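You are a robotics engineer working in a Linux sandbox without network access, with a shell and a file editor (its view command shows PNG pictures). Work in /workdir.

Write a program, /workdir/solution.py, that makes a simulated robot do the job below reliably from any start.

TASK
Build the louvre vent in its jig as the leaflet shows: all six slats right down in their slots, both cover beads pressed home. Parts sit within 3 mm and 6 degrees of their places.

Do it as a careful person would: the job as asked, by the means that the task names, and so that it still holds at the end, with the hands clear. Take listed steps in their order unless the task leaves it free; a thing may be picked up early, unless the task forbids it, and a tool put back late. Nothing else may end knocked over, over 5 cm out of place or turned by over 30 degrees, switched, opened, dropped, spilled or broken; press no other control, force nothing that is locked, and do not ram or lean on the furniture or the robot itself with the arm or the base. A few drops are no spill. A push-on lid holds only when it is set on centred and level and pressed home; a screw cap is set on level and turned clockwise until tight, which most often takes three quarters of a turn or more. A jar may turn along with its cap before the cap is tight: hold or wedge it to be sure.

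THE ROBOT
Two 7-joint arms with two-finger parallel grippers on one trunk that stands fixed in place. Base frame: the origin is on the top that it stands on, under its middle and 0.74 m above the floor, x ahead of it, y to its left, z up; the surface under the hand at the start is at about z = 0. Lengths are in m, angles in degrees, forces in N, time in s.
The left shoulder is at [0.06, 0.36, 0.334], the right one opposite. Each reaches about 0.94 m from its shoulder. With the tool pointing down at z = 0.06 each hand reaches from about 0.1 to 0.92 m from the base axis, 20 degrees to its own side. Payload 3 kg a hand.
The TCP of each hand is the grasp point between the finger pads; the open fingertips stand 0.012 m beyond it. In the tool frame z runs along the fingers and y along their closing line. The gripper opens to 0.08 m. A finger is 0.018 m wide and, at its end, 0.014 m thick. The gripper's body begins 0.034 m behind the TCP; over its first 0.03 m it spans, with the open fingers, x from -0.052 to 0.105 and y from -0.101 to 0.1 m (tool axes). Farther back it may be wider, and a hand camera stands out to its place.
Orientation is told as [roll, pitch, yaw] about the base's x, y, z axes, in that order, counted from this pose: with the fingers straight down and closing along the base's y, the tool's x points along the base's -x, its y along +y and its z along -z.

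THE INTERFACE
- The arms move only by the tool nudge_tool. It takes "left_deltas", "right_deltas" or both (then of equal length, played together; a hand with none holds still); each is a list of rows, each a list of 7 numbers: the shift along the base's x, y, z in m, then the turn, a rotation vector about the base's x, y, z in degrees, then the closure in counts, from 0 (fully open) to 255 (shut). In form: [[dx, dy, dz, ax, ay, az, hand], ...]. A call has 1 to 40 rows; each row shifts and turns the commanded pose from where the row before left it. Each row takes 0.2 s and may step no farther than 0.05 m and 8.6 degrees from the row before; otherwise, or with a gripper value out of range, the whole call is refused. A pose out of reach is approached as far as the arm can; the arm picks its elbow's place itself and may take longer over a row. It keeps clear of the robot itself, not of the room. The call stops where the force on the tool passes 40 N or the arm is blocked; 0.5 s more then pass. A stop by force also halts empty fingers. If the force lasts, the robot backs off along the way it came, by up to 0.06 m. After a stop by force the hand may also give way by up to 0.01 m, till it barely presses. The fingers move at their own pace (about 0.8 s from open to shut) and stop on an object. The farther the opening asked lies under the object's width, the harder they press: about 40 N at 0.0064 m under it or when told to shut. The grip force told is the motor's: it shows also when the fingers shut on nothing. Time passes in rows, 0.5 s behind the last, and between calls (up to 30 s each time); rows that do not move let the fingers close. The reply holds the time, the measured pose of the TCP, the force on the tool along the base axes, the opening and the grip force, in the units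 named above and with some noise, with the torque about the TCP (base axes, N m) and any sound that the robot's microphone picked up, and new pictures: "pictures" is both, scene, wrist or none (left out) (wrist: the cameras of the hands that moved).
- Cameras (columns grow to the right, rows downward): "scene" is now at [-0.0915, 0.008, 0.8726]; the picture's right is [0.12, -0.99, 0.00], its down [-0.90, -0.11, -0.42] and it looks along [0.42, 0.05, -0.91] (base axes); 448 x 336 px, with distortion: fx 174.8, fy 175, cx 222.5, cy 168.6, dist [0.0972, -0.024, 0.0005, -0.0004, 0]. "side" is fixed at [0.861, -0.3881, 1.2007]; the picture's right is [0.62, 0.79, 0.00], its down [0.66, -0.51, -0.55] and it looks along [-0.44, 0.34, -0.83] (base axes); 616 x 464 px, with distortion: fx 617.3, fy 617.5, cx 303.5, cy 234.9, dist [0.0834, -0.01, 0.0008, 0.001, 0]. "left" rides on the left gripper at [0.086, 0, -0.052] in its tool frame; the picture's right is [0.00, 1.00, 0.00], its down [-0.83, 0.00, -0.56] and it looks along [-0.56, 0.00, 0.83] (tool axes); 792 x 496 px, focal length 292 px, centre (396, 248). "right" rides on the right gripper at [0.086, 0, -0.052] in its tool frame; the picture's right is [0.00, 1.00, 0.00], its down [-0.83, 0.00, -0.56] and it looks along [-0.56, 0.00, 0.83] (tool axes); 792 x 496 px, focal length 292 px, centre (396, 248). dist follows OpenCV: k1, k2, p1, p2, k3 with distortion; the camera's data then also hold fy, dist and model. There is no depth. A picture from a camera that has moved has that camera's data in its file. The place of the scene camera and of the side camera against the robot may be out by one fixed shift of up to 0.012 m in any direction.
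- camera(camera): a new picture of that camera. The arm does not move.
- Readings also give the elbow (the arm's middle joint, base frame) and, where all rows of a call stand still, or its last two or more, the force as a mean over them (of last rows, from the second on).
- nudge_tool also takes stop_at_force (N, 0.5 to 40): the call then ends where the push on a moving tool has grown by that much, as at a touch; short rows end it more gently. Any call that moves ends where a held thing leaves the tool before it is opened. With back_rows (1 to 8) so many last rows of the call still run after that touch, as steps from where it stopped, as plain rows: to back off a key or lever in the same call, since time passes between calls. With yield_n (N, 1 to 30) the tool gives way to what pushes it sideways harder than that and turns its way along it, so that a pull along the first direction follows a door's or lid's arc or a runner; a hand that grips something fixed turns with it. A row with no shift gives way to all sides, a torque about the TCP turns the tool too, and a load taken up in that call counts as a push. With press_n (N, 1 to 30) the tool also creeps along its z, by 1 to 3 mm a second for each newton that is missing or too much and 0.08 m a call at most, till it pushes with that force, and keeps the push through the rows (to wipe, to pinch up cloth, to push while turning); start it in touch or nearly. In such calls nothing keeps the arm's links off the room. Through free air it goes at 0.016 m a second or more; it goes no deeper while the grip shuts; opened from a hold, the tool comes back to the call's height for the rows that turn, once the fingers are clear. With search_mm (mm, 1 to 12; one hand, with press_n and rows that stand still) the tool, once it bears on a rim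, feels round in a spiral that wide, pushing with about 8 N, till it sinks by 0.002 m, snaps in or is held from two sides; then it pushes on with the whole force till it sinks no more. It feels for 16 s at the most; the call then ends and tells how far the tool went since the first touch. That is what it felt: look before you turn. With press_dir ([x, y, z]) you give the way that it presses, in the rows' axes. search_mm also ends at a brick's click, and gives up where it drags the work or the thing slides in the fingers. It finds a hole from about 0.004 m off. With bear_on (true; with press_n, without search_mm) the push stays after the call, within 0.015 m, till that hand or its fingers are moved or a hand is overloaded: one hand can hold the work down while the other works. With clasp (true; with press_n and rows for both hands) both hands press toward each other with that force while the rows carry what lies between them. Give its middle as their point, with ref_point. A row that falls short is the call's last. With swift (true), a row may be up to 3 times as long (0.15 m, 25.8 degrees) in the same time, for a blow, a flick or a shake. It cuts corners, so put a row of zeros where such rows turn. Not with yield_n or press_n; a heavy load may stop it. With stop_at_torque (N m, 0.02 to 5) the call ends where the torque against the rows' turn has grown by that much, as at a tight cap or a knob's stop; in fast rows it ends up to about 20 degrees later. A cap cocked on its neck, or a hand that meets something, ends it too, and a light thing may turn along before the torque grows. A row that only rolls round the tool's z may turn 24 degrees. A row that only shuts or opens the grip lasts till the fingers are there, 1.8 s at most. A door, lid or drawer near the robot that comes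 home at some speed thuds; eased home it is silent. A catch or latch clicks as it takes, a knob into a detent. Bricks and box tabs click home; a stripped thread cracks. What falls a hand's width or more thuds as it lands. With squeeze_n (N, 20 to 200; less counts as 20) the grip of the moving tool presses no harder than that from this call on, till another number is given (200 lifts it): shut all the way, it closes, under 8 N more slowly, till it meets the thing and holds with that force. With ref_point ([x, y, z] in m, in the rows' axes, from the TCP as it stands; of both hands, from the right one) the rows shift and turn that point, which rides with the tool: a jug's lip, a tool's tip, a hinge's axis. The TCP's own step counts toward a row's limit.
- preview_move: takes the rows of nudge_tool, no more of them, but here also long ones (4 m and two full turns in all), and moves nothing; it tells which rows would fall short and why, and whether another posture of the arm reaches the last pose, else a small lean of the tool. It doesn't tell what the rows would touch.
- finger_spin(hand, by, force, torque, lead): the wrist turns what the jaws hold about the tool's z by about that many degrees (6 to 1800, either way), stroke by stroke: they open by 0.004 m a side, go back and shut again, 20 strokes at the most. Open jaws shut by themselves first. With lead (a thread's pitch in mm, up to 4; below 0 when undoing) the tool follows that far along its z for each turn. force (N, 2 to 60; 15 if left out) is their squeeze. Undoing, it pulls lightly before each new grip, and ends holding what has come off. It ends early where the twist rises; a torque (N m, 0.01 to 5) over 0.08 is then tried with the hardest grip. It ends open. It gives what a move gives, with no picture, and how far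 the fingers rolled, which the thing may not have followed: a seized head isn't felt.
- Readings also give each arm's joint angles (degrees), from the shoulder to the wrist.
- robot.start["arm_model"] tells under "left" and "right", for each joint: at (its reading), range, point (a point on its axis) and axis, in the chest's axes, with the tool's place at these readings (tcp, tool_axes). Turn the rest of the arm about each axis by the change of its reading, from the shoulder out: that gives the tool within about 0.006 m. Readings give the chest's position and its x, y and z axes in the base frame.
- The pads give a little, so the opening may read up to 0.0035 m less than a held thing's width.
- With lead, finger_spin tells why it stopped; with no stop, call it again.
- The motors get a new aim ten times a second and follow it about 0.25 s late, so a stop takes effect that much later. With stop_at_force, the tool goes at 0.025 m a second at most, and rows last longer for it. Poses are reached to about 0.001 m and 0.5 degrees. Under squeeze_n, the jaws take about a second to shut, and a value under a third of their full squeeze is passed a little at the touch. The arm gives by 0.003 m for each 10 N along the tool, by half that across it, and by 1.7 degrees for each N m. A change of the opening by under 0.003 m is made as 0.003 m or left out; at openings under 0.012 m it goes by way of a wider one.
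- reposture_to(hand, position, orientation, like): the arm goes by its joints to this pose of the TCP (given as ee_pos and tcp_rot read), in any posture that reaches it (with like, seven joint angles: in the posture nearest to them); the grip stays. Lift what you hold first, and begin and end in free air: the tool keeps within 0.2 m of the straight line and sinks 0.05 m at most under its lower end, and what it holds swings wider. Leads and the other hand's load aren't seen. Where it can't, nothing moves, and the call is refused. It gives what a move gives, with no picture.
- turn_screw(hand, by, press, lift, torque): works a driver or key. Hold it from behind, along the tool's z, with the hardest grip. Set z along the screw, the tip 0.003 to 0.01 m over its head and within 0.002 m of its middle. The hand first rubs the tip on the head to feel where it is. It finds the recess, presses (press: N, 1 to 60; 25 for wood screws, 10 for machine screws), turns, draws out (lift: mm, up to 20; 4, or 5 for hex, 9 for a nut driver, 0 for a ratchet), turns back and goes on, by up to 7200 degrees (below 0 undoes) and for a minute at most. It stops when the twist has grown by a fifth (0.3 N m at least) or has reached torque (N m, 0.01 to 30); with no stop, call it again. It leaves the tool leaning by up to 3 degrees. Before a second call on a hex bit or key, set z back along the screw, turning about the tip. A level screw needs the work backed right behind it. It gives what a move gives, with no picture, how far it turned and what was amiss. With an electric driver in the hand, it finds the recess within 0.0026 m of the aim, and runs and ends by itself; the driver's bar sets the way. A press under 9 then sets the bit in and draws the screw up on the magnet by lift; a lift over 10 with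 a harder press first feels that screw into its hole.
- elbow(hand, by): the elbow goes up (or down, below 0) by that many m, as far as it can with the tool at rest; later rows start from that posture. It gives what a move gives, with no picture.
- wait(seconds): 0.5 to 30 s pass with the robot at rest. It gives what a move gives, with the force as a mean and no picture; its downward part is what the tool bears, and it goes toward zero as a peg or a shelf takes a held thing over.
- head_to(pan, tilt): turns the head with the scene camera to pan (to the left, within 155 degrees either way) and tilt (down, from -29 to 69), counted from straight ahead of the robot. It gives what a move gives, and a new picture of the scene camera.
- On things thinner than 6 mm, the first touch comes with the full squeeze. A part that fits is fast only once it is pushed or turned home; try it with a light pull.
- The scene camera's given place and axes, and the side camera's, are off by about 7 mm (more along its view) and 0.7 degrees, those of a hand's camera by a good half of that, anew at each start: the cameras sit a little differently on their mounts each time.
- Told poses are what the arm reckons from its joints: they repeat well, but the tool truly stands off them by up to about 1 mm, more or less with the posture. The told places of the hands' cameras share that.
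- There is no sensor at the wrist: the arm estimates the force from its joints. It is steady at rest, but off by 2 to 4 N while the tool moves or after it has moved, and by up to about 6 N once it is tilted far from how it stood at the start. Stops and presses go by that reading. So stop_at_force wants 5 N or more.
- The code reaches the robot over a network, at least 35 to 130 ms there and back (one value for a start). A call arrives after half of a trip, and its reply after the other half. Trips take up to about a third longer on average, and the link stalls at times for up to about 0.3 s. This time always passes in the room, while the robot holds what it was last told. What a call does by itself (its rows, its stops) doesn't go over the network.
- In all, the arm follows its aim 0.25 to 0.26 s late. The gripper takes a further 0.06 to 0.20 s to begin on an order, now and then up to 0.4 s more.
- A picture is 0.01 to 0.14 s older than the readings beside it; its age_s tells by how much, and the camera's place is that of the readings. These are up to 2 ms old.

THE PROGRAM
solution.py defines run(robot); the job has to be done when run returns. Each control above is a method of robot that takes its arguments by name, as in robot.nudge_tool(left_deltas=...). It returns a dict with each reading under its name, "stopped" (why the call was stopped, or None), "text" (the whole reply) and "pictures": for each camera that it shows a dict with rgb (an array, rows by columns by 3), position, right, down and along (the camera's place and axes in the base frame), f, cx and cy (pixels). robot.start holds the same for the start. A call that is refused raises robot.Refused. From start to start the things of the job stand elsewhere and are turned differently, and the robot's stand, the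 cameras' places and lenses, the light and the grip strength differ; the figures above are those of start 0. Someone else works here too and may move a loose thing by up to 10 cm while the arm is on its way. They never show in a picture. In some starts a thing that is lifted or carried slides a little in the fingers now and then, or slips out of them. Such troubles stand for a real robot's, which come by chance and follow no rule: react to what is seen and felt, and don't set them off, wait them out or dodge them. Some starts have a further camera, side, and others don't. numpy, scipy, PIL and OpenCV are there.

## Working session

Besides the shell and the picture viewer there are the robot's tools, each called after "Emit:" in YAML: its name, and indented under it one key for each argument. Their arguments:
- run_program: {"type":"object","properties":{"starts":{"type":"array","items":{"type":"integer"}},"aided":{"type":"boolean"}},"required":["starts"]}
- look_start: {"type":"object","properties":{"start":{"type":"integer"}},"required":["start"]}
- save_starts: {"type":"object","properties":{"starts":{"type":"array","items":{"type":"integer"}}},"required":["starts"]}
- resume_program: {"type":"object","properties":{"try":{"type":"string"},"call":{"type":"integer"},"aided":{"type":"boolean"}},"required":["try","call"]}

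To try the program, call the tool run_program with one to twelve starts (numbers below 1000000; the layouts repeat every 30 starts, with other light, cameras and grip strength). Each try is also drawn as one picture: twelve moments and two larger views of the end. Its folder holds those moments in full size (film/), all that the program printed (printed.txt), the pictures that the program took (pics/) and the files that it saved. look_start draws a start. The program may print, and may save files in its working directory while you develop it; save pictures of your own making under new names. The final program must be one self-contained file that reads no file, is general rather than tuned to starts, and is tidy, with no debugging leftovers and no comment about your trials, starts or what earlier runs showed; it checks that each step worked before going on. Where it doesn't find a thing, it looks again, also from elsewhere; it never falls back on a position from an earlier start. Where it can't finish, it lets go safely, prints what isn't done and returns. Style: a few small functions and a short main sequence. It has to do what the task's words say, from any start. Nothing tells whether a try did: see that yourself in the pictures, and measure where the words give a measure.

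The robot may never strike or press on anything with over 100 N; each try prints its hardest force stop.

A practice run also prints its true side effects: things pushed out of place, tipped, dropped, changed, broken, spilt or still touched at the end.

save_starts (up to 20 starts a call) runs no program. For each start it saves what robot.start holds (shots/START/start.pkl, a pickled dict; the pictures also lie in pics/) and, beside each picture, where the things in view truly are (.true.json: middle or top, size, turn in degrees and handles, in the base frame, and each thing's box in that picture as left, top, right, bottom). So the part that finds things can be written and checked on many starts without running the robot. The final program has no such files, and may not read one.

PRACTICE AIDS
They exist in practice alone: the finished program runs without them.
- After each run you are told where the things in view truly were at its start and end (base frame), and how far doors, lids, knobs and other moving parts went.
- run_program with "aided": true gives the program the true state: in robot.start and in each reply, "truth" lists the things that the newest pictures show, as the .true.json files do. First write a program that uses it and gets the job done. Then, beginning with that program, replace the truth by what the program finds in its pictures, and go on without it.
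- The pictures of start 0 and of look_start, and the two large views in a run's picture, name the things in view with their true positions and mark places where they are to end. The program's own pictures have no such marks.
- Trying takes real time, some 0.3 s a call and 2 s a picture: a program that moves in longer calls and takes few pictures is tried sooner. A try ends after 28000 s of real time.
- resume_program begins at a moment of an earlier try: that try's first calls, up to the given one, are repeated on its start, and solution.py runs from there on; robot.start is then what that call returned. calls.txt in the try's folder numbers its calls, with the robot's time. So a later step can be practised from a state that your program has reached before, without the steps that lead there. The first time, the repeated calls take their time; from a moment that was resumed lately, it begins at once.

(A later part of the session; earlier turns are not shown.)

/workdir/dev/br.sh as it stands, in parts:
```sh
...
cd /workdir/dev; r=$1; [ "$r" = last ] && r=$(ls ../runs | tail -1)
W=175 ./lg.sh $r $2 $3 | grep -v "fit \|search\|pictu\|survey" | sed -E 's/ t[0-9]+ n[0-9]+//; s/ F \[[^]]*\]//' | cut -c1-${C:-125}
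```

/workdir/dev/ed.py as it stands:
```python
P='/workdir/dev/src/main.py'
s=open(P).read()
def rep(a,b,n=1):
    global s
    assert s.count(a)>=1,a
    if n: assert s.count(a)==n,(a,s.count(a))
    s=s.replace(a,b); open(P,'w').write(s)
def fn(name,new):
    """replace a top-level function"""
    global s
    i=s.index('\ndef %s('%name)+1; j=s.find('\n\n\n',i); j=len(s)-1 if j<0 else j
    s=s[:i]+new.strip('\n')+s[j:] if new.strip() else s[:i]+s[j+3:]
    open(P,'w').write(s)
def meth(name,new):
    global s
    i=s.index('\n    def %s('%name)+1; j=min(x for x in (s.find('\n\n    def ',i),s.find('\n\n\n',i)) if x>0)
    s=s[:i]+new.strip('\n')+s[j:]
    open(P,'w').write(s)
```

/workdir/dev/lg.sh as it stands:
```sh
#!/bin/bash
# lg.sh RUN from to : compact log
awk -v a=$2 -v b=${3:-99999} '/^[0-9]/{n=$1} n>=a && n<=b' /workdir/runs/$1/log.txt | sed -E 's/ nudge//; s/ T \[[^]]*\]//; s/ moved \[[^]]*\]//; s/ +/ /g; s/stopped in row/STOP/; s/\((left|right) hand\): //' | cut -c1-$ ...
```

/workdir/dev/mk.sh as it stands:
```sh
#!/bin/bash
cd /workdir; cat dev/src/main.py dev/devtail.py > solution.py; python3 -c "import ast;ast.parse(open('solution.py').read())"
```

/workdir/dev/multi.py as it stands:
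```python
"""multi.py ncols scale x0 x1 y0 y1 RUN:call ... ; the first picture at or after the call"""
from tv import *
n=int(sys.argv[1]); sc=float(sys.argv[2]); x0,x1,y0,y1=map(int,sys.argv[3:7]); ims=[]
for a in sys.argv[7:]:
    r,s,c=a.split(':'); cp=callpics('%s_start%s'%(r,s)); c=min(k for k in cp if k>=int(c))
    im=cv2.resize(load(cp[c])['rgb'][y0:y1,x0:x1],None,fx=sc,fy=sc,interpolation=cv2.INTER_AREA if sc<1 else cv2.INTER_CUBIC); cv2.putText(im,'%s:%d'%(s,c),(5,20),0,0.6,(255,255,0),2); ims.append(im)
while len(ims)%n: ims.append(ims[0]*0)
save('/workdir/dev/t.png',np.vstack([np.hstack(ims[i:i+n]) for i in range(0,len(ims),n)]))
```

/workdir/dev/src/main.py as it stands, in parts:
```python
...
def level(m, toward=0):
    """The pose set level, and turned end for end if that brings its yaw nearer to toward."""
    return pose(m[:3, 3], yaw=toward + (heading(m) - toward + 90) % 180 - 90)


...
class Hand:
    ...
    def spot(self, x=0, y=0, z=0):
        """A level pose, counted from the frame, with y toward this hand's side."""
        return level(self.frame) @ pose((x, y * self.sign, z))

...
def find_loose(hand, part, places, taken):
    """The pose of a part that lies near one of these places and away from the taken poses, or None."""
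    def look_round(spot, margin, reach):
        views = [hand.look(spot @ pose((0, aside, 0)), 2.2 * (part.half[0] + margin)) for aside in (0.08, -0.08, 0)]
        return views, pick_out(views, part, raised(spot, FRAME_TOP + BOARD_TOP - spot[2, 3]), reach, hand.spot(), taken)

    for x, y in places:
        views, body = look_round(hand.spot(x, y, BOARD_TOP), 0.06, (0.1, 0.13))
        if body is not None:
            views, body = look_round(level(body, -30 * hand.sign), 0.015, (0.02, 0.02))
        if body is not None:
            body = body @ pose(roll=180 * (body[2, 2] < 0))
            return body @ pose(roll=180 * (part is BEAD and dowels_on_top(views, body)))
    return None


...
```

```bash
cd /workdir/dev; python3 - <<'E'
from ed import *
rep('''        if body is not None:
            views, body = look_round(level(body, -30 * hand.sign), 0.015, (0.02, 0.02))
''','''        if body is not None:
            toward_leaflet = max(0, body[0, 3] - hand.spot(0.08)[0, 3])
            views, body = look_round(level(body, -30 * hand.sign), 0.015 + toward_leaflet, (0.02, 0.02))
''')
E
cp src/main.py src/main_v5.py; ./mk.sh
```

```text
(no output)
```

Emit:
run_program:
  starts: [303,304,305,306,307,308,309,310,311,312,313,314]

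```text
start 303: the program ran to its end; ended at 404 s after 184 calls; force stops 0; side effects: none; picture: runs/046_start303/film.png
truly, at the start (base frame, m): louvre slat middle [0.36, 0.265, 0.043], turned -90.0 degrees; louvre slat middle [0.36, 0.315, 0.043], turned -90.0 degrees; louvre slat middle [0.36, 0.365, 0.043], turned -90.0 degrees; louvre slat middle [0.36, -0.125, 0.043], turned -90.0 degrees; louvre slat middle [0.36, -0.175, 0.043], turned -90.0 degrees; louvre slat middle [0.36, -0.225, 0.043], turned -90.0 degrees; cover bead middle [0.36, -0.3, 0.033], turned 0.0 degrees; cover bead middle [0.36, 0.44, 0.033], turned 0.0 degrees; louvre vent leaflet middle [0.643, 0.039, 0.133], turned -91.0 degrees; louvre frame middle [0.36, 0.07, 0.038], turned -90.0 degrees; louvre vent kit board middle [0.36, 0.07, 0.018], turned -90.0 degrees
truly, at the end (base frame, m): louvre slat middle [0.359, 0.144, 0.039], turned -89.0 degrees; louvre slat middle [0.359, 0.115, 0.039], turned -89.0 degrees; louvre slat middle [0.36, 0.086, 0.039], turned -89.0 degrees; louvre slat middle [0.36, 0.057, 0.039], turned -89.0 degrees; louvre slat middle [0.361, 0.028, 0.039], turned -89.0 degrees; louvre slat middle [0.361, -0.001, 0.039], turned -89.0 degrees; cover bead middle [0.286, 0.069, 0.057], turned 91.0 degrees; cover bead middle [0.434, 0.071, 0.057], turned -89.0 degrees; blue buffing cloth middle [0.351, 0.605, 0.018], its own corners [[0.242, 0.576, 0.001], [0.35, 0.602, 0.001], [0.471, 0.672, 0.001], [0.374, 0.541, 0.001]], 26% lying open
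c129 fit_bead: the part has slipped

start 304: the program ran to its end; ended at 372 s after 169 calls; force stops 0; side effects: none; picture: runs/046_start304/film.png
truly, at the start (base frame, m): louvre slat middle [0.36, 0.215, 0.043], turned -90.0 degrees; louvre slat middle [0.36, 0.265, 0.043], turned -90.0 degrees; louvre slat middle [0.36, 0.315, 0.043], turned -90.0 degrees; louvre slat middle [0.36, -0.175, 0.043], turned -90.0 degrees; louvre slat middle [0.36, -0.225, 0.043], turned -90.0 degrees; louvre slat middle [0.36, -0.275, 0.043], turned -90.0 degrees; cover bead middle [0.36, -0.35, 0.033], turned 0.0 degrees; cover bead middle [0.36, 0.39, 0.033], turned 0.0 degrees; louvre vent leaflet middle [0.618, 0.072, 0.133], turned -88.0 degrees; louvre frame middle [0.36, 0.02, 0.038], turned -90.0 degrees; louvre vent kit board middle [0.36, 0.02, 0.018], turned -90.0 degrees
truly, at the end (base frame, m): louvre slat middle [0.359, 0.094, 0.039], turned -90.0 degrees; louvre slat middle [0.36, 0.065, 0.039], turned -90.0 degrees; louvre slat middle [0.36, 0.036, 0.039], turned -90.0 degrees; louvre slat middle [0.36, 0.007, 0.039], turned -90.0 degrees; louvre slat middle [0.36, -0.022, 0.039], turned -90.0 degrees; louvre slat middle [0.36, -0.051, 0.039], turned -90.0 degrees; cover bead middle [0.286, 0.02, 0.057], turned 90.0 degrees; cover bead middle [0.434, 0.02, 0.057], turned -90.0 degrees; blue buffing cloth middle [0.351, 0.555, 0.018], its own corners [[0.242, 0.526, 0.001], [0.35, 0.552, 0.001], [0.471, 0.622, 0.001], [0.374, 0.491, 0.001]], 26% lying open

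start 305: the program ran to its end; ended at 481 s after 206 calls; force stops 0; side effects: none; picture: runs/046_start305/film.png
truly, at the start (base frame, m): louvre slat middle [0.31, 0.215, 0.043], turned -90.0 degrees; louvre slat middle [0.31, 0.265, 0.043], turned -90.0 degrees; louvre slat middle [0.31, 0.315, 0.043], turned -90.0 degrees; louvre slat middle [0.31, -0.175, 0.043], turned -90.0 degrees; louvre slat middle [0.31, -0.225, 0.043], turned -90.0 degrees; louvre slat middle [0.31, -0.275, 0.043], turned -90.0 degrees; cover bead middle [0.31, -0.35, 0.033], turned 0.0 degrees; cover bead middle [0.31, 0.39, 0.033], turned 0.0 degrees; louvre vent leaflet middle [0.58, 0.081, 0.133], turned -89.0 degrees; louvre frame middle [0.31, 0.02, 0.038], turned -90.0 degrees
truly, at the end (base frame, m): louvre slat middle [0.309, 0.093, 0.039], turned -90.0 degrees; louvre slat middle [0.31, 0.064, 0.039], turned -90.0 degrees; louvre slat middle [0.309, 0.035, 0.039], turned -90.0 degrees; louvre slat middle [0.309, 0.006, 0.039], turned -90.0 degrees; louvre slat middle [0.31, -0.023, 0.039], turned -90.0 degrees; louvre slat middle [0.31, -0.052, 0.039], turned -90.0 degrees; cover bead middle [0.236, 0.019, 0.057], turned 90.0 degrees; cover bead middle [0.384, 0.02, 0.057], turned -90.0 degrees; blue buffing cloth middle [0.301, 0.555, 0.018], its own corners [[0.192, 0.526, 0.001], [0.3, 0.552, 0.001], [0.421, 0.622, 0.001], [0.324, 0.491, 0.001]], 26% lying open
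c135 fit_bead: the fingers did not close on the part

start 306: the program ran to its end; ended at 339 s after 167 calls; force stops 0; side effects: none; picture: runs/046_start306/film.png
truly, at the start (base frame, m): louvre slat middle [0.36, 0.265, 0.043], turned -90.0 degrees; louvre slat middle [0.36, 0.315, 0.043], turned -90.0 degrees; louvre slat middle [0.36, 0.365, 0.043], turned -90.0 degrees; louvre slat middle [0.36, -0.125, 0.043], turned -90.0 degrees; louvre slat middle [0.36, -0.175, 0.043], turned -90.0 degrees; louvre slat middle [0.36, -0.225, 0.043], turned -90.0 degrees; cover bead middle [0.36, -0.3, 0.033], turned 0.0 degrees; cover bead middle [0.36, 0.44, 0.033], turned 0.0 degrees; louvre vent leaflet middle [0.621, 0.105, 0.133], turned -91.0 degrees; blue buffing cloth middle [0.351, 0.605, 0.018], its own corners [[0.242, 0.576, 0.001], [0.35, 0.602, 0.001], [0.471, 0.672, 0.001], [0.374, 0.541, 0.001]], 26% lying open; louvre frame middle [0.36, 0.07, 0.038], turned -90.0 degrees
truly, at the end (base frame, m): louvre slat middle [0.36, 0.144, 0.039], turned -90.0 degrees; louvre slat middle [0.36, 0.115, 0.039], turned -90.0 degrees; louvre slat middle [0.36, 0.086, 0.039], turned -90.0 degrees; louvre slat middle [0.36, 0.057, 0.039], turned -90.0 degrees; louvre slat middle [0.36, 0.028, 0.039], turned -90.0 degrees; louvre slat middle [0.36, -0.001, 0.039], turned -90.0 degrees; cover bead middle [0.286, 0.071, 0.057], turned 90.0 degrees; cover bead middle [0.434, 0.07, 0.057], turned -90.0 degrees; blue buffing cloth middle [0.351, 0.605, 0.018], its own corners [[0.242, 0.576, 0.001], [0.35, 0.602, 0.001], [0.471, 0.672, 0.001], [0.374, 0.541, 0.001]], 26% lying open

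start 307: the program ran to its end; ended at 388 s after 197 calls; force stops 0; side effects: none; picture: runs/046_start307/film.png
truly, at the start (base frame, m): louvre slat middle [0.31, 0.315, 0.043], turned -90.0 degrees; louvre slat middle [0.31, 0.365, 0.043], turned -90.0 degrees; louvre slat middle [0.31, 0.415, 0.043], turned -90.0 degrees; louvre slat middle [0.31, -0.075, 0.043], turned -90.0 degrees; louvre slat middle [0.31, -0.125, 0.043], turned -90.0 degrees; louvre slat middle [0.31, -0.175, 0.043], turned -90.0 degrees; cover bead middle [0.31, -0.25, 0.033], turned 0.0 degrees; cover bead middle [0.31, 0.49, 0.033], turned 0.0 degrees; louvre vent leaflet middle [0.596, 0.053, 0.133], turned -90.0 degrees; blue buffing cloth middle [0.301, 0.655, 0.018], its own corners [[0.192, 0.626, 0.001], [0.3, 0.652, 0.001], [0.421, 0.722, 0.001], [0.324, 0.591, 0.001]], 26% lying open
truly, at the end (base frame, m): louvre slat middle [0.311, 0.194, 0.039], turned -90.0 degrees; louvre slat middle [0.311, 0.165, 0.039], turned -90.0 degrees; louvre slat middle [0.31, 0.136, 0.039], turned -90.0 degrees; louvre slat middle [0.311, 0.107, 0.039], turned -90.0 degrees; louvre slat middle [0.311, 0.078, 0.039], turned -90.0 degrees; louvre slat middle [0.31, 0.049, 0.039], turned -90.0 degrees; cover bead middle [0.236, 0.121, 0.057], turned 90.0 degrees; cover bead middle [0.384, 0.121, 0.057], turned -90.0 degrees; blue buffing cloth middle [0.301, 0.655, 0.018], its own corners [[0.192, 0.626, 0.001], [0.3, 0.652, 0.001], [0.421, 0.722, 0.001], [0.324, 0.591, 0.001]], 26% lying open
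c51 fit_slat: the slat does not enter its slot

start 308: the program ran to its end; ended at 1425 s after 260 calls; force stops 0; side effects: none; picture: runs/046_start308/film.png
truly, at the start (base frame, m): louvre slat middle [0.31, 0.215, 0.043], turned -90.0 degrees; louvre slat middle [0.31, 0.265, 0.043], turned -90.0 degrees; louvre slat middle [0.31, 0.315, 0.043], turned -90.0 degrees; louvre slat middle [0.31, -0.175, 0.043], turned -90.0 degrees; louvre slat middle [0.31, -0.225, 0.043], turned -90.0 degrees; louvre slat middle [0.31, -0.275, 0.043], turned -90.0 degrees; cover bead middle [0.31, -0.35, 0.033], turned 0.0 degrees; cover bead middle [0.31, 0.39, 0.033], turned 0.0 degrees; louvre vent leaflet middle [0.583, -0.034, 0.133], turned -85.0 degrees; louvre frame middle [0.31, 0.02, 0.038], turned -90.0 degrees; louvre vent kit board middle [0.31, 0.02, 0.018], turned -90.0 degrees
truly, at the end (base frame, m): louvre slat middle [0.31, 0.093, 0.039], turned -90.0 degrees; louvre slat middle [0.31, 0.064, 0.039], turned -90.0 degrees; louvre slat middle [0.318, 0.065, 0.051], turned -81.0 degrees; louvre slat middle [0.31, -0.175, 0.043], turned -90.0 degrees; louvre slat middle [0.31, -0.225, 0.043], turned -90.0 degrees; louvre slat middle [0.31, -0.275, 0.043], turned -90.0 degrees; cover bead middle [0.31, -0.35, 0.033], turned 0.0 degrees; cover bead middle [0.31, 0.39, 0.033], turned 0.0 degrees; blue buffing cloth middle [0.301, 0.555, 0.018], its own corners [[0.192, 0.526, 0.001], [0.3, 0.552, 0.001], [0.421, 0.622, 0.001], [0.324, 0.491, 0.001]], 26% lying open
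c43 fit_slat: the part has slipped
c74 fit_slat: the part has slipped
c94 recover_slat: the fingers did not close on the part
c100 fit_slat: no upright slat is to be seen
c132 fit_slat: no upright slat is to be seen
c164 fit_slat: no upright slat is to be seen
c196 fit_slat: no upright slat is to be seen
c228 fit_slat: no upright slat is to be seen
c257 Not done: slat 3, slat 4, slat 5, slat 6, the far bead, the near bead

start 309: the program ran to its end; ended at 419 s after 200 calls; force stops 0; side effects: none; picture: runs/046_start309/film.png
truly, at the start (base frame, m): louvre slat middle [0.36, 0.265, 0.043], turned -90.0 degrees; louvre slat middle [0.36, 0.315, 0.043], turned -90.0 degrees; louvre slat middle [0.36, 0.365, 0.043], turned -90.0 degrees; louvre slat middle [0.36, -0.125, 0.043], turned -90.0 degrees; louvre slat middle [0.36, -0.175, 0.043], turned -90.0 degrees; louvre slat middle [0.36, -0.225, 0.043], turned -90.0 degrees; cover bead middle [0.36, -0.3, 0.033], turned 0.0 degrees; cover bead middle [0.36, 0.44, 0.033], turned 0.0 degrees; louvre vent leaflet middle [0.623, 0.024, 0.133], turned -91.0 degrees; louvre frame middle [0.36, 0.07, 0.038], turned -90.0 degrees; blue buffing cloth middle [0.351, 0.605, 0.018], its own corners [[0.242, 0.576, 0.001], [0.35, 0.602, 0.001], [0.471, 0.672, 0.001], [0.374, 0.541, 0.001]], 26% lying open; louvre vent kit board middle [0.36, 0.07, 0.018], turned -90.0 degrees
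truly, at the end (base frame, m): louvre slat middle [0.359, 0.145, 0.039], turned -90.0 degrees; louvre slat middle [0.359, 0.116, 0.039], turned -90.0 degrees; louvre slat middle [0.359, 0.087, 0.039], turned -90.0 degrees; louvre slat middle [0.359, 0.058, 0.039], turned -90.0 degrees; louvre slat middle [0.36, 0.029, 0.039], turned -90.0 degrees; louvre slat middle [0.359, 0.0, 0.039], turned -90.0 degrees; cover bead middle [0.285, 0.071, 0.057], turned 90.0 degrees; cover bead middle [0.433, 0.071, 0.057], turned -90.0 degrees; blue buffing cloth middle [0.351, 0.605, 0.018], its own corners [[0.242, 0.576, 0.001], [0.35, 0.602, 0.001], [0.471, 0.672, 0.001], [0.374, 0.541, 0.001]], 26% lying open
c155 fit_bead: the fingers did not close on the part

start 310: the program ran to its end; ended at 357 s after 168 calls; force stops 0; side effects: none; picture: runs/046_start310/film.png
truly, at the start (base frame, m): louvre slat middle [0.36, 0.215, 0.043], turned -90.0 degrees; louvre slat middle [0.36, 0.265, 0.043], turned -90.0 degrees; louvre slat middle [0.36, 0.315, 0.043], turned -90.0 degrees; louvre slat middle [0.36, -0.175, 0.043], turned -90.0 degrees; louvre slat middle [0.36, -0.225, 0.043], turned -90.0 degrees; louvre slat middle [0.36, -0.275, 0.043], turned -90.0 degrees; cover bead middle [0.36, -0.35, 0.033], turned 0.0 degrees; cover bead middle [0.36, 0.39, 0.033], turned 0.0 degrees; louvre vent leaflet middle [0.617, 0.058, 0.133], turned -93.0 degrees; louvre frame middle [0.36, 0.02, 0.038], turned -90.0 degrees; louvre vent kit board middle [0.36, 0.02, 0.018], turned -90.0 degrees
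truly, at the end (base frame, m): louvre slat middle [0.359, 0.093, 0.039], turned -90.0 degrees; louvre slat middle [0.359, 0.064, 0.039], turned -90.0 degrees; louvre slat middle [0.36, 0.035, 0.039], turned -90.0 degrees; louvre slat middle [0.359, 0.006, 0.039], turned -90.0 degrees; louvre slat middle [0.36, -0.023, 0.039], turned -90.0 degrees; louvre slat middle [0.36, -0.052, 0.039], turned -90.0 degrees; cover bead middle [0.286, 0.019, 0.057], turned 90.0 degrees; cover bead middle [0.434, 0.02, 0.057], turned -90.0 degrees; blue buffing cloth middle [0.351, 0.555, 0.018], its own corners [[0.242, 0.526, 0.001], [0.35, 0.552, 0.001], [0.471, 0.622, 0.001], [0.374, 0.491, 0.001]], 26% lying open

start 311: the program ran to its end; ended at 344 s after 170 calls; force stops 0; side effects: none; picture: runs/046_start311/film.png
truly, at the start (base frame, m): louvre slat middle [0.36, 0.265, 0.043], turned -90.0 degrees; louvre slat middle [0.36, 0.315, 0.043], turned -90.0 degrees; louvre slat middle [0.36, 0.365, 0.043], turned -90.0 degrees; louvre slat middle [0.36, -0.125, 0.043], turned -90.0 degrees; louvre slat middle [0.36, -0.175, 0.043], turned -90.0 degrees; louvre slat middle [0.36, -0.225, 0.043], turned -90.0 degrees; cover bead middle [0.36, -0.3, 0.033], turned 0.0 degrees; cover bead middle [0.36, 0.44, 0.033], turned 0.0 degrees; louvre vent leaflet middle [0.636, 0.035, 0.133], turned -94.0 degrees; louvre frame middle [0.36, 0.07, 0.038], turned -90.0 degrees; louvre vent kit board middle [0.36, 0.07, 0.018], turned -90.0 degrees; blue buffing cloth middle [0.351, 0.605, 0.018], its own corners [[0.242, 0.576, 0.001], [0.35, 0.602, 0.001], [0.471, 0.672, 0.001], [0.374, 0.541, 0.001]], 26% lying open
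truly, at the end (base frame, m): louvre slat middle [0.361, 0.144, 0.039], turned -90.0 degrees; louvre slat middle [0.361, 0.115, 0.039], turned -90.0 degrees; louvre slat middle [0.361, 0.086, 0.039], turned -90.0 degrees; louvre slat middle [0.361, 0.057, 0.039], turned -90.0 degrees; louvre slat middle [0.361, 0.028, 0.039], turned -90.0 degrees; louvre slat middle [0.361, -0.001, 0.039], turned -90.0 degrees; cover bead middle [0.287, 0.071, 0.057], turned 90.0 degrees; cover bead middle [0.435, 0.071, 0.057], turned -90.0 degrees; blue buffing cloth middle [0.351, 0.605, 0.018], its own corners [[0.242, 0.576, 0.001], [0.35, 0.602, 0.001], [0.471, 0.672, 0.001], [0.374, 0.541, 0.001]], 26% lying open

start 312: the program ran to its end; ended at 443 s after 197 calls; force stops 0; side effects: none; picture: runs/046_start312/film.png
truly, at the start (base frame, m): louvre slat middle [0.36, 0.265, 0.043], turned -90.0 degrees; louvre slat middle [0.36, 0.315, 0.043], turned -90.0 degrees; louvre slat middle [0.36, 0.365, 0.043], turned -90.0 degrees; louvre slat middle [0.36, -0.125, 0.043], turned -90.0 degrees; louvre slat middle [0.36, -0.175, 0.043], turned -90.0 degrees; louvre slat middle [0.36, -0.225, 0.043], turned -90.0 degrees; cover bead middle [0.36, -0.3, 0.033], turned 0.0 degrees; cover bead middle [0.36, 0.44, 0.033], turned 0.0 degrees; louvre vent leaflet middle [0.632, 0.158, 0.133], turned -87.0 degrees; blue buffing cloth middle [0.351, 0.605, 0.018], its own corners [[0.242, 0.576, 0.001], [0.35, 0.602, 0.001], [0.471, 0.672, 0.001], [0.374, 0.541, 0.001]], 26% lying open; louvre frame middle [0.36, 0.07, 0.038], turned -90.0 degrees; louvre vent kit board middle [0.36, 0.07, 0.018], turned -90.0 degrees
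truly, at the end (base frame, m): louvre slat middle [0.36, 0.144, 0.039], turned -90.0 degrees; louvre slat middle [0.36, 0.115, 0.039], turned -90.0 degrees; louvre slat middle [0.36, 0.086, 0.039], turned -90.0 degrees; louvre slat middle [0.36, 0.057, 0.039], turned -90.0 degrees; louvre slat middle [0.36, 0.028, 0.039], turned -90.0 degrees; louvre slat middle [0.36, -0.001, 0.039], turned -90.0 degrees; cover bead middle [0.286, 0.07, 0.057], turned 90.0 degrees; cover bead middle [0.434, 0.07, 0.057], turned -90.0 degrees; blue buffing cloth middle [0.351, 0.605, 0.018], its own corners [[0.242, 0.576, 0.001], [0.35, 0.602, 0.001], [0.471, 0.672, 0.001], [0.374, 0.541, 0.001]], 26% lying open; louvre vent leaflet middle [0.632, 0.158, 0.133], turned -87.0 degrees
c128 fit_bead: the fingers did not close on the part

start 313: the program ran to its end; ended at 444 s after 197 calls; force stops 0; side effects: none; picture: runs/046_start313/film.png
truly, at the start (base frame, m): louvre slat middle [0.36, 0.115, 0.043], turned -90.0 degrees; louvre slat middle [0.36, 0.165, 0.043], turned -90.0 degrees; louvre slat middle [0.36, 0.215, 0.043], turned -90.0 degrees; louvre slat middle [0.36, -0.275, 0.043], turned -90.0 degrees; louvre slat middle [0.36, -0.325, 0.043], turned -90.0 degrees; louvre slat middle [0.36, -0.375, 0.043], turned -90.0 degrees; cover bead middle [0.36, -0.45, 0.033], turned 0.0 degrees; cover bead middle [0.36, 0.29, 0.033], turned 0.0 degrees; louvre vent leaflet middle [0.64, -0.111, 0.133], turned -91.0 degrees; louvre frame middle [0.36, -0.08, 0.038], turned -90.0 degrees; louvre vent kit board middle [0.36, -0.08, 0.018], turned -90.0 degrees
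truly, at the end (base frame, m): louvre slat middle [0.36, -0.006, 0.039], turned -90.0 degrees; louvre slat middle [0.36, -0.035, 0.039], turned -90.0 degrees; louvre slat middle [0.361, -0.064, 0.039], turned -90.0 degrees; louvre slat middle [0.36, -0.093, 0.039], turned -90.0 degrees; louvre slat middle [0.36, -0.122, 0.039], turned -90.0 degrees; louvre slat middle [0.36, -0.151, 0.039], turned -90.0 degrees; cover bead middle [0.286, -0.079, 0.057], turned 90.0 degrees; cover bead middle [0.434, -0.08, 0.057], turned -90.0 degrees; blue buffing cloth middle [0.351, 0.455, 0.018], its own corners [[0.242, 0.426, 0.001], [0.35, 0.452, 0.001], [0.471, 0.522, 0.001], [0.374, 0.391, 0.001]], 26% lying open
c153 fit_bead: the fingers did not close on the part
c169 fit_bead: the part has slipped

start 314: the program ran to its end; ended at 317 s after 170 calls; force stops 0; side effects: none; picture: runs/046_start314/film.png
truly, at the start (base frame, m): louvre slat middle [0.36, 0.315, 0.043], turned -90.0 degrees; louvre slat middle [0.36, 0.365, 0.043], turned -90.0 degrees; louvre slat middle [0.36, 0.415, 0.043], turned -90.0 degrees; louvre slat middle [0.36, -0.075, 0.043], turned -90.0 degrees; louvre slat middle [0.36, -0.125, 0.043], turned -90.0 degrees; louvre slat middle [0.36, -0.175, 0.043], turned -90.0 degrees; cover bead middle [0.36, -0.25, 0.033], turned 0.0 degrees; cover bead middle [0.36, 0.49, 0.033], turned 0.0 degrees; louvre vent leaflet middle [0.641, 0.068, 0.133], turned -93.0 degrees; louvre frame middle [0.36, 0.12, 0.038], turned -90.0 degrees; blue buffing cloth middle [0.351, 0.655, 0.018], its own corners [[0.242, 0.626, 0.001], [0.35, 0.652, 0.001], [0.471, 0.722, 0.001], [0.374, 0.591, 0.001]], 26% lying open
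truly, at the end (base frame, m): louvre slat middle [0.36, 0.194, 0.039], turned -90.0 degrees; louvre slat middle [0.36, 0.165, 0.039], turned -90.0 degrees; louvre slat middle [0.36, 0.136, 0.039], turned -90.0 degrees; louvre slat middle [0.36, 0.107, 0.039], turned -90.0 degrees; louvre slat middle [0.36, 0.078, 0.039], turned -90.0 degrees; louvre slat middle [0.361, 0.049, 0.039], turned -90.0 degrees; cover bead middle [0.286, 0.12, 0.057], turned 90.0 degrees; cover bead middle [0.434, 0.12, 0.057], turned -90.0 degrees; blue buffing cloth middle [0.351, 0.655, 0.018], its own corners [[0.242, 0.626, 0.001], [0.35, 0.652, 0.001], [0.471, 0.722, 0.001], [0.374, 0.591, 0.001]], 26% lying open; louvre frame middle [0.36, 0.12, 0.038], turned -90.0 degrees
```

```bash
cd /workdir/dev; python3 summ.py 046; W=200 ./lg.sh 046_start308 36 100 | grep -v "search\|fit frame" | grep -v "fit slat.*sup 0.[0-4]" | sed -E 's/ t[0-9]+ n[0-9]+//; s/ F \[[^]]*\]//' | cut -c1-150
```

```text
303 p-0.3 p-0.3 p-0.2 p-0.2 p-0.2 p0.1 {0 369 -19 -2 -0 0} [bead: slip @129] {-0 368 -19 -2 -0 -0} SEARCH snap {1 -369 -20 0 -0 -0} SEARCH snap
304 p-0.4 p-0.3 p-0.4 p-0.1 p0.2 p0.3 {-1 369 -20 6 0 -0} snap {-1 -371 -19 3 0 0} SEARCH snap
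305 p12.0 p-0.1 p0.0 p-0.2 p-0.3 p-0.1 p-0.2 {0 370 -20 -0 -0 0} [bead: nogrip @135] {0 330 -24 38 -0 0} {14 232 -17 2 -0 0} snap repos {0 -371 -19 3 -0 -0} SEARCH snap
306 p-0.2 p-0.1 p0.0 p-0.2 p-0.2 p0.3 {-0 369 -19 -1 -0 0} snap {1 -371 -19 5 0 0} snap
307 p-0.2 [slat: slat does not enter its slot @51] {None} p0.0 p0.1 p-0.2 p-0.2 p0.0 {-1 369 -19 1 -0 -0} snap {-1 -371 -20 2 -0 0} snap
308 p-0.1 [slat: slip @43] {None} p-0.2 [slat: slip @74] {8 32 4 62 -8 -12} [recover_slat: nogrip @94] [slat: no upright slat @100] {None} @132 {None} @164 {None} @196 {None} @228 {None} [Not done: slat 3, slat 4, slat 5, slat 6, far bead, near bead @257]
309 p-0.2 p-0.2 p-0.2 p-0.0 12/16 p0.3 p0.2 {0 369 -19 2 0 -0} snap {0 -372 -20 2 -0 0} [bead: nogrip @155] {-8 -337 -24 -37 -0 1} {15 -230 -17 2 0 -1} SEARCH snap
310 p-0.2 p-0.2 p-0.2 p-0.3 p-0.1 p0.2 {-3 369 -20 3 -0 -0} snap {-1 -371 -19 3 -0 -0} SEARCH snap
311 p-0.2 p-0.2 p-0.3 p-0.1 p-0.2 p-0.2 {0 370 -19 0 0 0} snap {-2 -371 -20 -1 -0 -0} snap
312 p-0.3 p0.0 p-0.0 p-0.1 p-0.1 p0.0 {-0 369 -19 -4 -0 0} [bead: nogrip @128] {-4 334 -24 37 -0 -0} {15 230 -16 -2 -0 1} snap {0 -371 -19 2 -0 -0} snap
313 p-0.3 p-0.3 p-0.3 p-0.3 p-0.3 p-0.2 {0 368 -19 -2 0 -0} snap {1 -370 -20 -1 0 -0} [bead: nogrip @153] {-16 -414 -23 39 0 -3} [bead: slip @169] {13 -237 -17 -1 -0 2} snap
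314 p-0.2 p-0.1 p-0.2 p-0.1 p-0.2 p0.0 {-0 369 -20 2 -0 0} snap repos {-0 -371 -20 -3 -0 0} SEARCH snap
36 l g255 pictu [371.9 76.3 156.9] [0.0, 20.8, 0.0] op0.0 [ 16 5 22 140 14 53 28] 
 SLOT 0 proud -0.1 sups 0.69 0.69 0.09 0.10 0.01 0.01 0.01 0.01 0.05 
37 l g255 pictu [371.5 47.2 156.7] [0.0, 20.8, 0.0] op0.0 [ 17 7 24 137 13 53 32] 
 SLOT 1 proud None sups 0.04 0.01 0.01 0.01 0.01 0.02 0.01 0.01 0.05 
38 l g255 pictu [371.9 269.6 181.7] [0.1, 21.1, 0.0] op0.0 [ 4 -12 10 154 8 58 8] 
39 l g255 pictu [371.6 264.2 157.2] [0.1, 21.1, -0.1] op0.0 [ 4 -8 11 155 8 54 8] 
 fit slat [39] sup 1.00 at [310.2 264.8 43.5] [ 0. -0. -0.2] 
40 l g172 [310.1 265.2 106.5] [-0.1, 17.1, 0.0] op25.9 [ 7 -10 13 169 13 38 8] 
41 l g172 stop_ [311.1 264.7 66.6] [-0.1, 17.1, 0.0] op25.9 [ 7 0 13 168 12 28 8] 
42 l g255 [310.9 264.7 66.6] [-0.1, 17.1, -0.4] op5.1 [ 7 0 13 168 12 28 8] 
43 l g255 [309.9 264.9 103.4] [0.0, 17.1, -0.4] op0.0 [ 7 -9 13 169 13 37 8] STOP 5 the held thing left the tool; the commanded pose is now the measur
## fit_slat: the part has slipped
44 l g255 [309.7 265. 125.7] [-0.1, 17.1, -0.4] op0.0 [ 8 -15 12 169 13 42 8] 
45 l g255 [309.9 264.5 270.4] [-0.1, 16.9, -0.4] op0.0 [ 8 -38 10 160 10 74 10] 
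46 l g255 [420.4 440.7 340.1] [0.0, 16.9, 0.1] op0.0 [ -5 -21 -5 137 -5 81 -8] 
47 l g255 pictu [372. 269.8 182.3] [-0.1, 21.0, -0.1] op0.0 [ 6 -12 8 154 8 58 8] 
48 l g255 pictu [371.6 263.9 157.2] [-0.1, 21.0, -0.1] op0.0 [ 7 -8 8 155 8 54 9] 
 fit slat [48] sup 1.00 at [310. 264.6 43.5] [-0. -0. 0.] 
49 l g255 pictu [371.7 99.4 217.5] [-0.1, 21.0, -0.1] op0.0 [ 17 -5 18 140 15 63 26] 
50 l g255 pictu [371.4 -60.8 217.3] [-0.1, 21.0, -0.1] op0.0 [ 25 13 25 120 12 63 43] 
51 l g255 pictu [371.5 19.6 217. ] [-0.1, 21.0, -0.1] op0.0 [ 20 3 23 131 15 62 34] 
 fit slat [49, 50, 51] sup 0.67 at [334. 128.6 38.5] [-23. -0.1 -0.2] 
 survey [49, 50, 51] [[389.0, -2.0, 52.0], [238.0, 6.0, 64.0], [306.0, -58.0, 24.0], [390.0, 88.0, 40.0], [307.0, 58.0, 44.0]]
 fit slat [49, 50, 51] sup 0.53 at [389.3 3.7 51.8] [ 44.8 7.2 -87.7] 
 fit slat [49, 50, 51] sup 0.60 at [231.9 6. 56.4] [103.2 -1. -89.9] 
 fit slat [49, 50, 51] sup 0.64 at [390.1 86.2 38. ] [117.4 4.1 88.3] 
 LOOSE slat None
52 l g255 pictu [371.3 47.4 156.7] [-0.1, 21.0, -0.1] op0.0 [ 19 7 21 137 14 53 31] 
 SLOT 1 proud None sups 0.02 0.01 0.01 0.01 0.01 0.01 0.01 0.01 0.05 
53 l g255 pictu [372.4 269.8 182.1] [0.2, 21.1, -0.5] op0.0 [ 6 -12 8 154 7 58 8] 
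54 l g255 pictu [371.7 265. 157.2] [0.2, 21.1, -0.5] op0.0 [ 6 -8 9 155 8 54 9] 
 fit slat [54] sup 1.00 at [309.9 264.8 43.4] [-0. 0. -0.] 
55 l g172 [310.1 264.8 106.5] [-0.3, 17.1, -0.1] op25.9 [ 9 -10 11 169 13 38 8] 
56 l g172 stop_ [310.2 264.9 66.6] [0.1, 16.9, 0.0] op25.9 [ 9 0 11 168 12 28 9] 
57 l g255 [310.2 264.9 66.4] [0.1, 16.9, 0.0] op5.1 [ 9 0 11 168 12 28 9] 
58 l g255 [309.5 265. 131.5] [0.1, 16.9, 0.0] op5.1 [ 9 -16 11 169 12 44 9] 
59 l g255 pictu [324. 19. 111.] [32.8, 17.1, 10.4] op5.1 [ 27 24 26 123 -11 73 67] 
 fit slat [59] sup 1.00 at [322.5 30.6 91.2] [31.2 2.8 1.3] 
60 l g255 [310.1 18.8 98.6] [32.2, 14.7, 8.9] op5.1 [ 28 24 26 126 -13 69 70] 
61 l g255 stop_ [309.9 30.2 87.2] [32.1, 14.7, 8.9] op5.1 [ 28 24 26 127 -14 67 69] 
62 l g190 [310.8 30.8 87.2] [32.1, 14.7, 8.9] op19.8 [ 28 24 26 127 -14 67 69] 
63 l g190 [310.7 30.8 87.1] [32.1, 14.7, 8.9] op19.8 [ 28 24 26 127 -14 67 69] 
64 l g255 [310.7 30.8 87.1] [32.1, 14.7, 8.9] op0.0 [ 28 24 26 127 -14 67 69] 
65 l g255 [310.5 30.1 117.5] [32.1, 14.7, 8.9] op0.0 [ 27 20 27 128 -12 70 68] 
66 l g255 pictu [371.7 47.7 157. ] [-0.1, 20.9, -0.1] op0.0 [ 12 8 28 137 12 53 32] 
 SLOT 1 proud -0.2 sups 0.68 0.68 0.01 0.13 0.13 0.12 0.04 0.01 0.05 
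67 l g255 pictu [371.9 18.6 157. ] [-0.1, 20.9, -0.1] op0.0 [ 14 11 29 133 11 53 35] 
 SLOT 2 proud None sups 0.02 0.01 0.01 0.01 0.01 0.00 0.01 0.01 0.05 
68 l g255 pictu [372.8 270.3 182.1] [-0.1, 20.9, -0.1] op0.0 [ 0 -12 14 154 9 58 7] 
69 l g255 pictu [372.2 313. 157.2] [-0.1, 20.9, -0.1] op0.0 [ -4 -10 11 157 6 54 3] 
 fit slat [69] sup 1.00 at [309.9 314.7 43.5] [-0.1 0. -0.1] 
70 l g172 [310.2 315.4 106.5] [0.2, 16.9, 0.0] op25.9 [ -2 -12 12 171 9 38 2] 
71 l g172 stop_ [310.2 315.1 67. ] [0.2, 17.0, 0.1] op25.9 [ -2 -1 12 170 6 28 4] 
72 l g255 [310.1 315.1 67. ] [0.2, 17.0, 0.1] op5.1 [ -2 -1 12 170 6 28 4] 
73 l g255 [309.5 314.5 131.9] [0.2, 17.0, 0.0] op5.1 [ -3 -18 14 171 10 44 2] 
74 l g255 pictu [324.4 -7. 111.3] [32.6, 17.1, 10.2] op0.0 [ 23 29 33 118 -14 75 71] STOP 10 the held thing left the tool; the commanded pose is now t
## fit_slat: the part has slipped
75 l g255 [324. -7.3 131.7] [32.4, 17.1, 10.2] op0.0 [ 22 26 34 118 -13 77 70] 
76 l g255 [323.8 -7. 270.5] [32.3, 17.1, 10.2] op0.0 [ 20 12 36 113 -5 93 65] 
77 l g255 [419.8 440.5 340.1] [0.3, 16.9, 0.0] op0.0 [ -5 -21 -5 137 -5 81 -8] 
78 l g255 pictu [372.4 270.4 182.3] [0.3, 21.0, 0.0] op0.0 [ 6 -12 8 154 7 58 9] 
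79 l g255 pictu [372.5 269.9 282. ] [0.2, 20.9, 0.0] op0.0 [ 6 -23 7 148 7 76 9] 
80 l g255 pictu [373.1 400. 217.1] [0.1, 21.1, -0.1] op0.0 [ -3 -18 -3 154 -3 65 -4] 
81 l g255 pictu [372.9 240.1 217.5] [0.1, 21.1, -0.1] op0.0 [ 9 -15 9 151 9 65 12] 
82 l g255 pictu [373.4 320.2 217.2] [0.0, 21.1, 0.0] op0.0 [ 3 -18 3 154 3 65 4] 
 fit slat [80, 81, 82] sup 0.52 at [355.4 284.3 42.1] [ -2.3 -3.2 -90.7] 
 survey [80, 81, 82] [[257.0, 390.0, 44.0], [365.0, 391.0, 40.0], [251.0, 429.0, 28.0]]
 fit slat [80, 81, 82] sup 0.50 at [365.3 392.8 28.2] [64.3 0.2 -0.1] 
83 l g255 pictu [372.9 240.2 217.5] [0.1, 21.1, 0.0] op0.0 [ 9 -15 9 151 9 65 12] 
84 l g255 pictu [372.3 80.4 217.3] [-0.2, 21.1, -0.2] op0.0 [ 18 -3 19 138 15 63 27] 
85 l g255 pictu [372.4 160.6 217.6] [-0.3, 21.1, -0.2] op0.0 [ 14 -10 15 146 14 64 19] 
 fit slat [83, 84, 85] sup 0.66 at [228.5 28.6 45.9] [ 97.8 -1.4 -89.6] 
 fit slat [83, 84, 85] sup 0.56 at [355.1 264.4 45.4] [ -1.9 -1.3 -90.3] 
 survey [83, 84, 85] [[318.0, 49.0, 56.0], [226.0, 37.0, 44.0], [277.0, 107.0, 48.0], [344.0, 92.0, 56.0], [385.0, 116.0, 52.0]]
 fit slat [83, 84, 85] sup 0.86 at [318.1 52.5 60.1] [ 62.1 -7.8 -12.5] 
86 l g255 pictu [395.4 117.7 157.5] [0.0, 21.0, -12.6] op0.0 [ 16 5 17 139 7 56 16] 
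87 l g255 pictu [361. -39. 158.3] [0.0, 21.0, -12.6] op0.0 [ 26 17 24 124 7 58 33] 
88 l g255 pictu [378.6 38.9 158.3] [0.0, 21.0, -12.5] op0.0 [ 21 10 21 133 8 57 24] 
 survey [86, 87, 88] [[320.0, 52.0, 60.0]]
 fit slat [86, 87, 88] sup 0.88 at [318.3 52.6 60.5] [ 62.3 -7.9 -12.4] 
 LOOSE slat (array([ 8., 32., 4.]), array([ 62., -8., -12.]))
89 l g63 [370.4 41.6 109.3] [0.2, 9.9, -12.5] op60.5 [ 23 11 20 142 2 36 30] 
90 l g63 stop_ [370.6 41.3 69.7] [0.1, 9.9, -12.5] op60.5 [ 24 18 19 142 -1 30 32] 
91 l g255 [370.2 41.6 69.9] [-0.2, 10.2, -12.4] op6.1 [ 24 18 19 142 -1 30 31] STOP 1 the held thing left the tool; the commanded pose is now the meas
92 l g255 [370.2 41.6 69.8] [-0.2, 10.1, -12.5] op6.1 [ 24 18 19 142 -1 30 31] 
93 l g187 [370.2 41.6 69.8] [-0.2, 10.1, -12.5] op21.1 [ 24 18 19 142 -1 30 31] 
94 l g187 [369.9 41.9 109.8] [-0.2, 10.1, -12.5] op21.1 [ 23 11 21 142 3 36 29] 
## recover_slat: the fingers did not close on the part
95 l g187 [369.5 41.9 129.9] [-0.2, 10.1, -12.5] op21.1 [ 23 8 22 142 4 39 28] 
96 l g187 [369. 41.8 270.2] [-0.3, 10.0, -12.5] op21.1 [ 22 -9 21 137 10 61 25] 
97 l g187 [420.3 440.7 339.7] [-0.2, 17.2, -0.2] op21.1 [ -1 -21 -9 137 -6 81 -8] 
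98 l g187 pictu [371.5 18.8 157.4] [0.1, 21.2, -0.2] op21.1 [ 23 10 20 133 14 54 34] 
 SLOT 2 proud None sups 0.02 0.01 0.01 0.01 0.01 0.02 0.01 0.01 0.05 
99 l g187 pictu [373.3 268.6 182.7] [0.0, 21.1, -0.2] op21.1 [ 8 -12 6 154 7 59 9] 
100 l g187 pictu [373. 269.1 282.1] [0.0, 20.9, -0.7] op21.1 [ 8 -23 5 148 6 76 9] 
## fit_slat: no upright slat is to be seen
```

```bash
cd /workdir/dev; python3 multi.py 3 1.4 240 560 20 330 046:308:86 046:308:87 046:308:88 046:308:98 046:308:106 046:308:111; W=200 ./lg.sh 046_start308 100 132 | grep "survey\|fit slat" | grep -v "sup 0.[0-3]" | cut -c1-150
```

```text
 fit slat [106, 107, 108] sup 0.60 at [356.4 284.4 42.4] [ 0.7 -3.1 -90.8] 
 fit slat [106, 107, 108] sup 0.49 at [383.8 379.8 52.9] [-8.3 -0.1 -0.3] 
 survey [106, 107, 108] [[258.0, 390.0, 40.0], [362.0, 390.0, 40.0]]
 fit slat [106, 107, 108] sup 0.48 at [254.9 393.1 28.5] [64.5 0.2 -0.1] 
 fit slat [106, 107, 108] sup 0.50 at [363.8 392.8 28.5] [64.6 -0.2 -0.2] 
 fit slat [109, 110, 111] sup 0.64 at [227.2 27.3 43. ] [ 97. -1.3 -89.7] 
 fit slat [109, 110, 111] sup 0.59 at [355.8 260.3 46.3] [ 1.5 5.3 -89.2] 
 survey [109, 110, 111] [[233.0, 33.0, 56.0], [320.0, 70.0, 64.0], [280.0, 32.0, 60.0]]
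 fit slat [109, 110, 111] sup 0.53 at [233.1 36.7 59.9] [103.5 -6.9 -87.3] 
 fit slat [112, 113, 114] sup 0.45 at [389.7 61.1 46.7] [-10.2 1.2 -90.2] 
 survey [112, 113, 114] [[233.0, 6.0, 52.0], [390.0, -4.0, 48.0], [283.0, -15.0, 68.0], [226.0, 92.0, 28.0], [345.0, 57.0, 48.0], [328.0, 16.0, 68.0]]
 fit slat [112, 113, 114] sup 0.62 at [231. 6.1 54.5] [103.7 -0.1 -90.2] 
 fit slat [112, 113, 114] sup 0.48 at [391.6 -0.5 43.3] [133.7 9.4 86.2] 
 fit slat [112, 113, 114] sup 0.61 at [225. 94.5 22.7] [67.9 -0.8 89.2] 
 fit slat [115, 116, 117] sup 0.60 at [360.3 274.2 48.7] [ 0.4 -2.5 -89.8] 
 survey [115, 116, 117] [[369.0, 389.0, 44.0]]
 fit slat [115, 116, 117] sup 0.68 at [361.2 386.2 48.2] [64.8 -0.6 -0.5] 
 fit slat [118, 119, 120] sup 0.59 at [315. 394.7 31.1] [79.2 0.4 0. ] 
 survey [118, 119, 120] [[260.0, 390.0, 40.0], [161.0, 376.0, 40.0]]
 fit slat [118, 119, 120] sup 0.60 at [256.6 394.8 31.2] [79.1 -0.1 -0.3] 
 fit slat [118, 119, 120] sup 0.44 at [162.6 375.2 36.7] [ 82.8 -16.5 86.5] 
 fit slat [121, 122, 123] sup 0.54 at [394.4 21.4 40.8] [ 94.8 -1.5 -90.3] 
 survey [121, 122, 123] [[387.0, -7.0, 44.0], [488.0, 8.0, 48.0], [349.0, -37.0, 64.0], [422.0, 159.0, 32.0], [383.0, 116.0, 60.0], [303.0, -17.0, 52.
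 fit slat [121, 122, 123] sup 0.51 at [387.2 -6. 47.4] [ 29.1 4.1 -90.4] 
 fit slat [121, 122, 123] sup 0.41 at [385.1 114.4 57.1] [ 41.7 0.5 -90.5] 
 fit slat [124, 125, 126] sup 0.58 at [224.6 23.4 33.4] [ 86.1 1.7 -90.3] 
 survey [124, 125, 126] [[235.0, 4.0, 52.0], [285.0, 26.0, 64.0], [316.0, -51.0, 36.0]]
 fit slat [124, 125, 126] sup 0.73 at [234.7 4.6 51.3] [136.2 -6. -90.6] 
 fit slat [127, 128, 129] sup 0.46 at [348.2 399.8 55.2] [ 6.8 -0.1 -0.1] 
 survey [127, 128, 129] [[258.0, 390.0, 44.0], [366.0, 388.0, 40.0]]
 fit slat [127, 128, 129] sup 0.48 at [262.1 392.3 50.4] [123.1 0.2 -0.2] 
 fit slat [127, 128, 129] sup 0.48 at [364.9 386.3 28.4] [116.4 -0.2 -0.1] 
```

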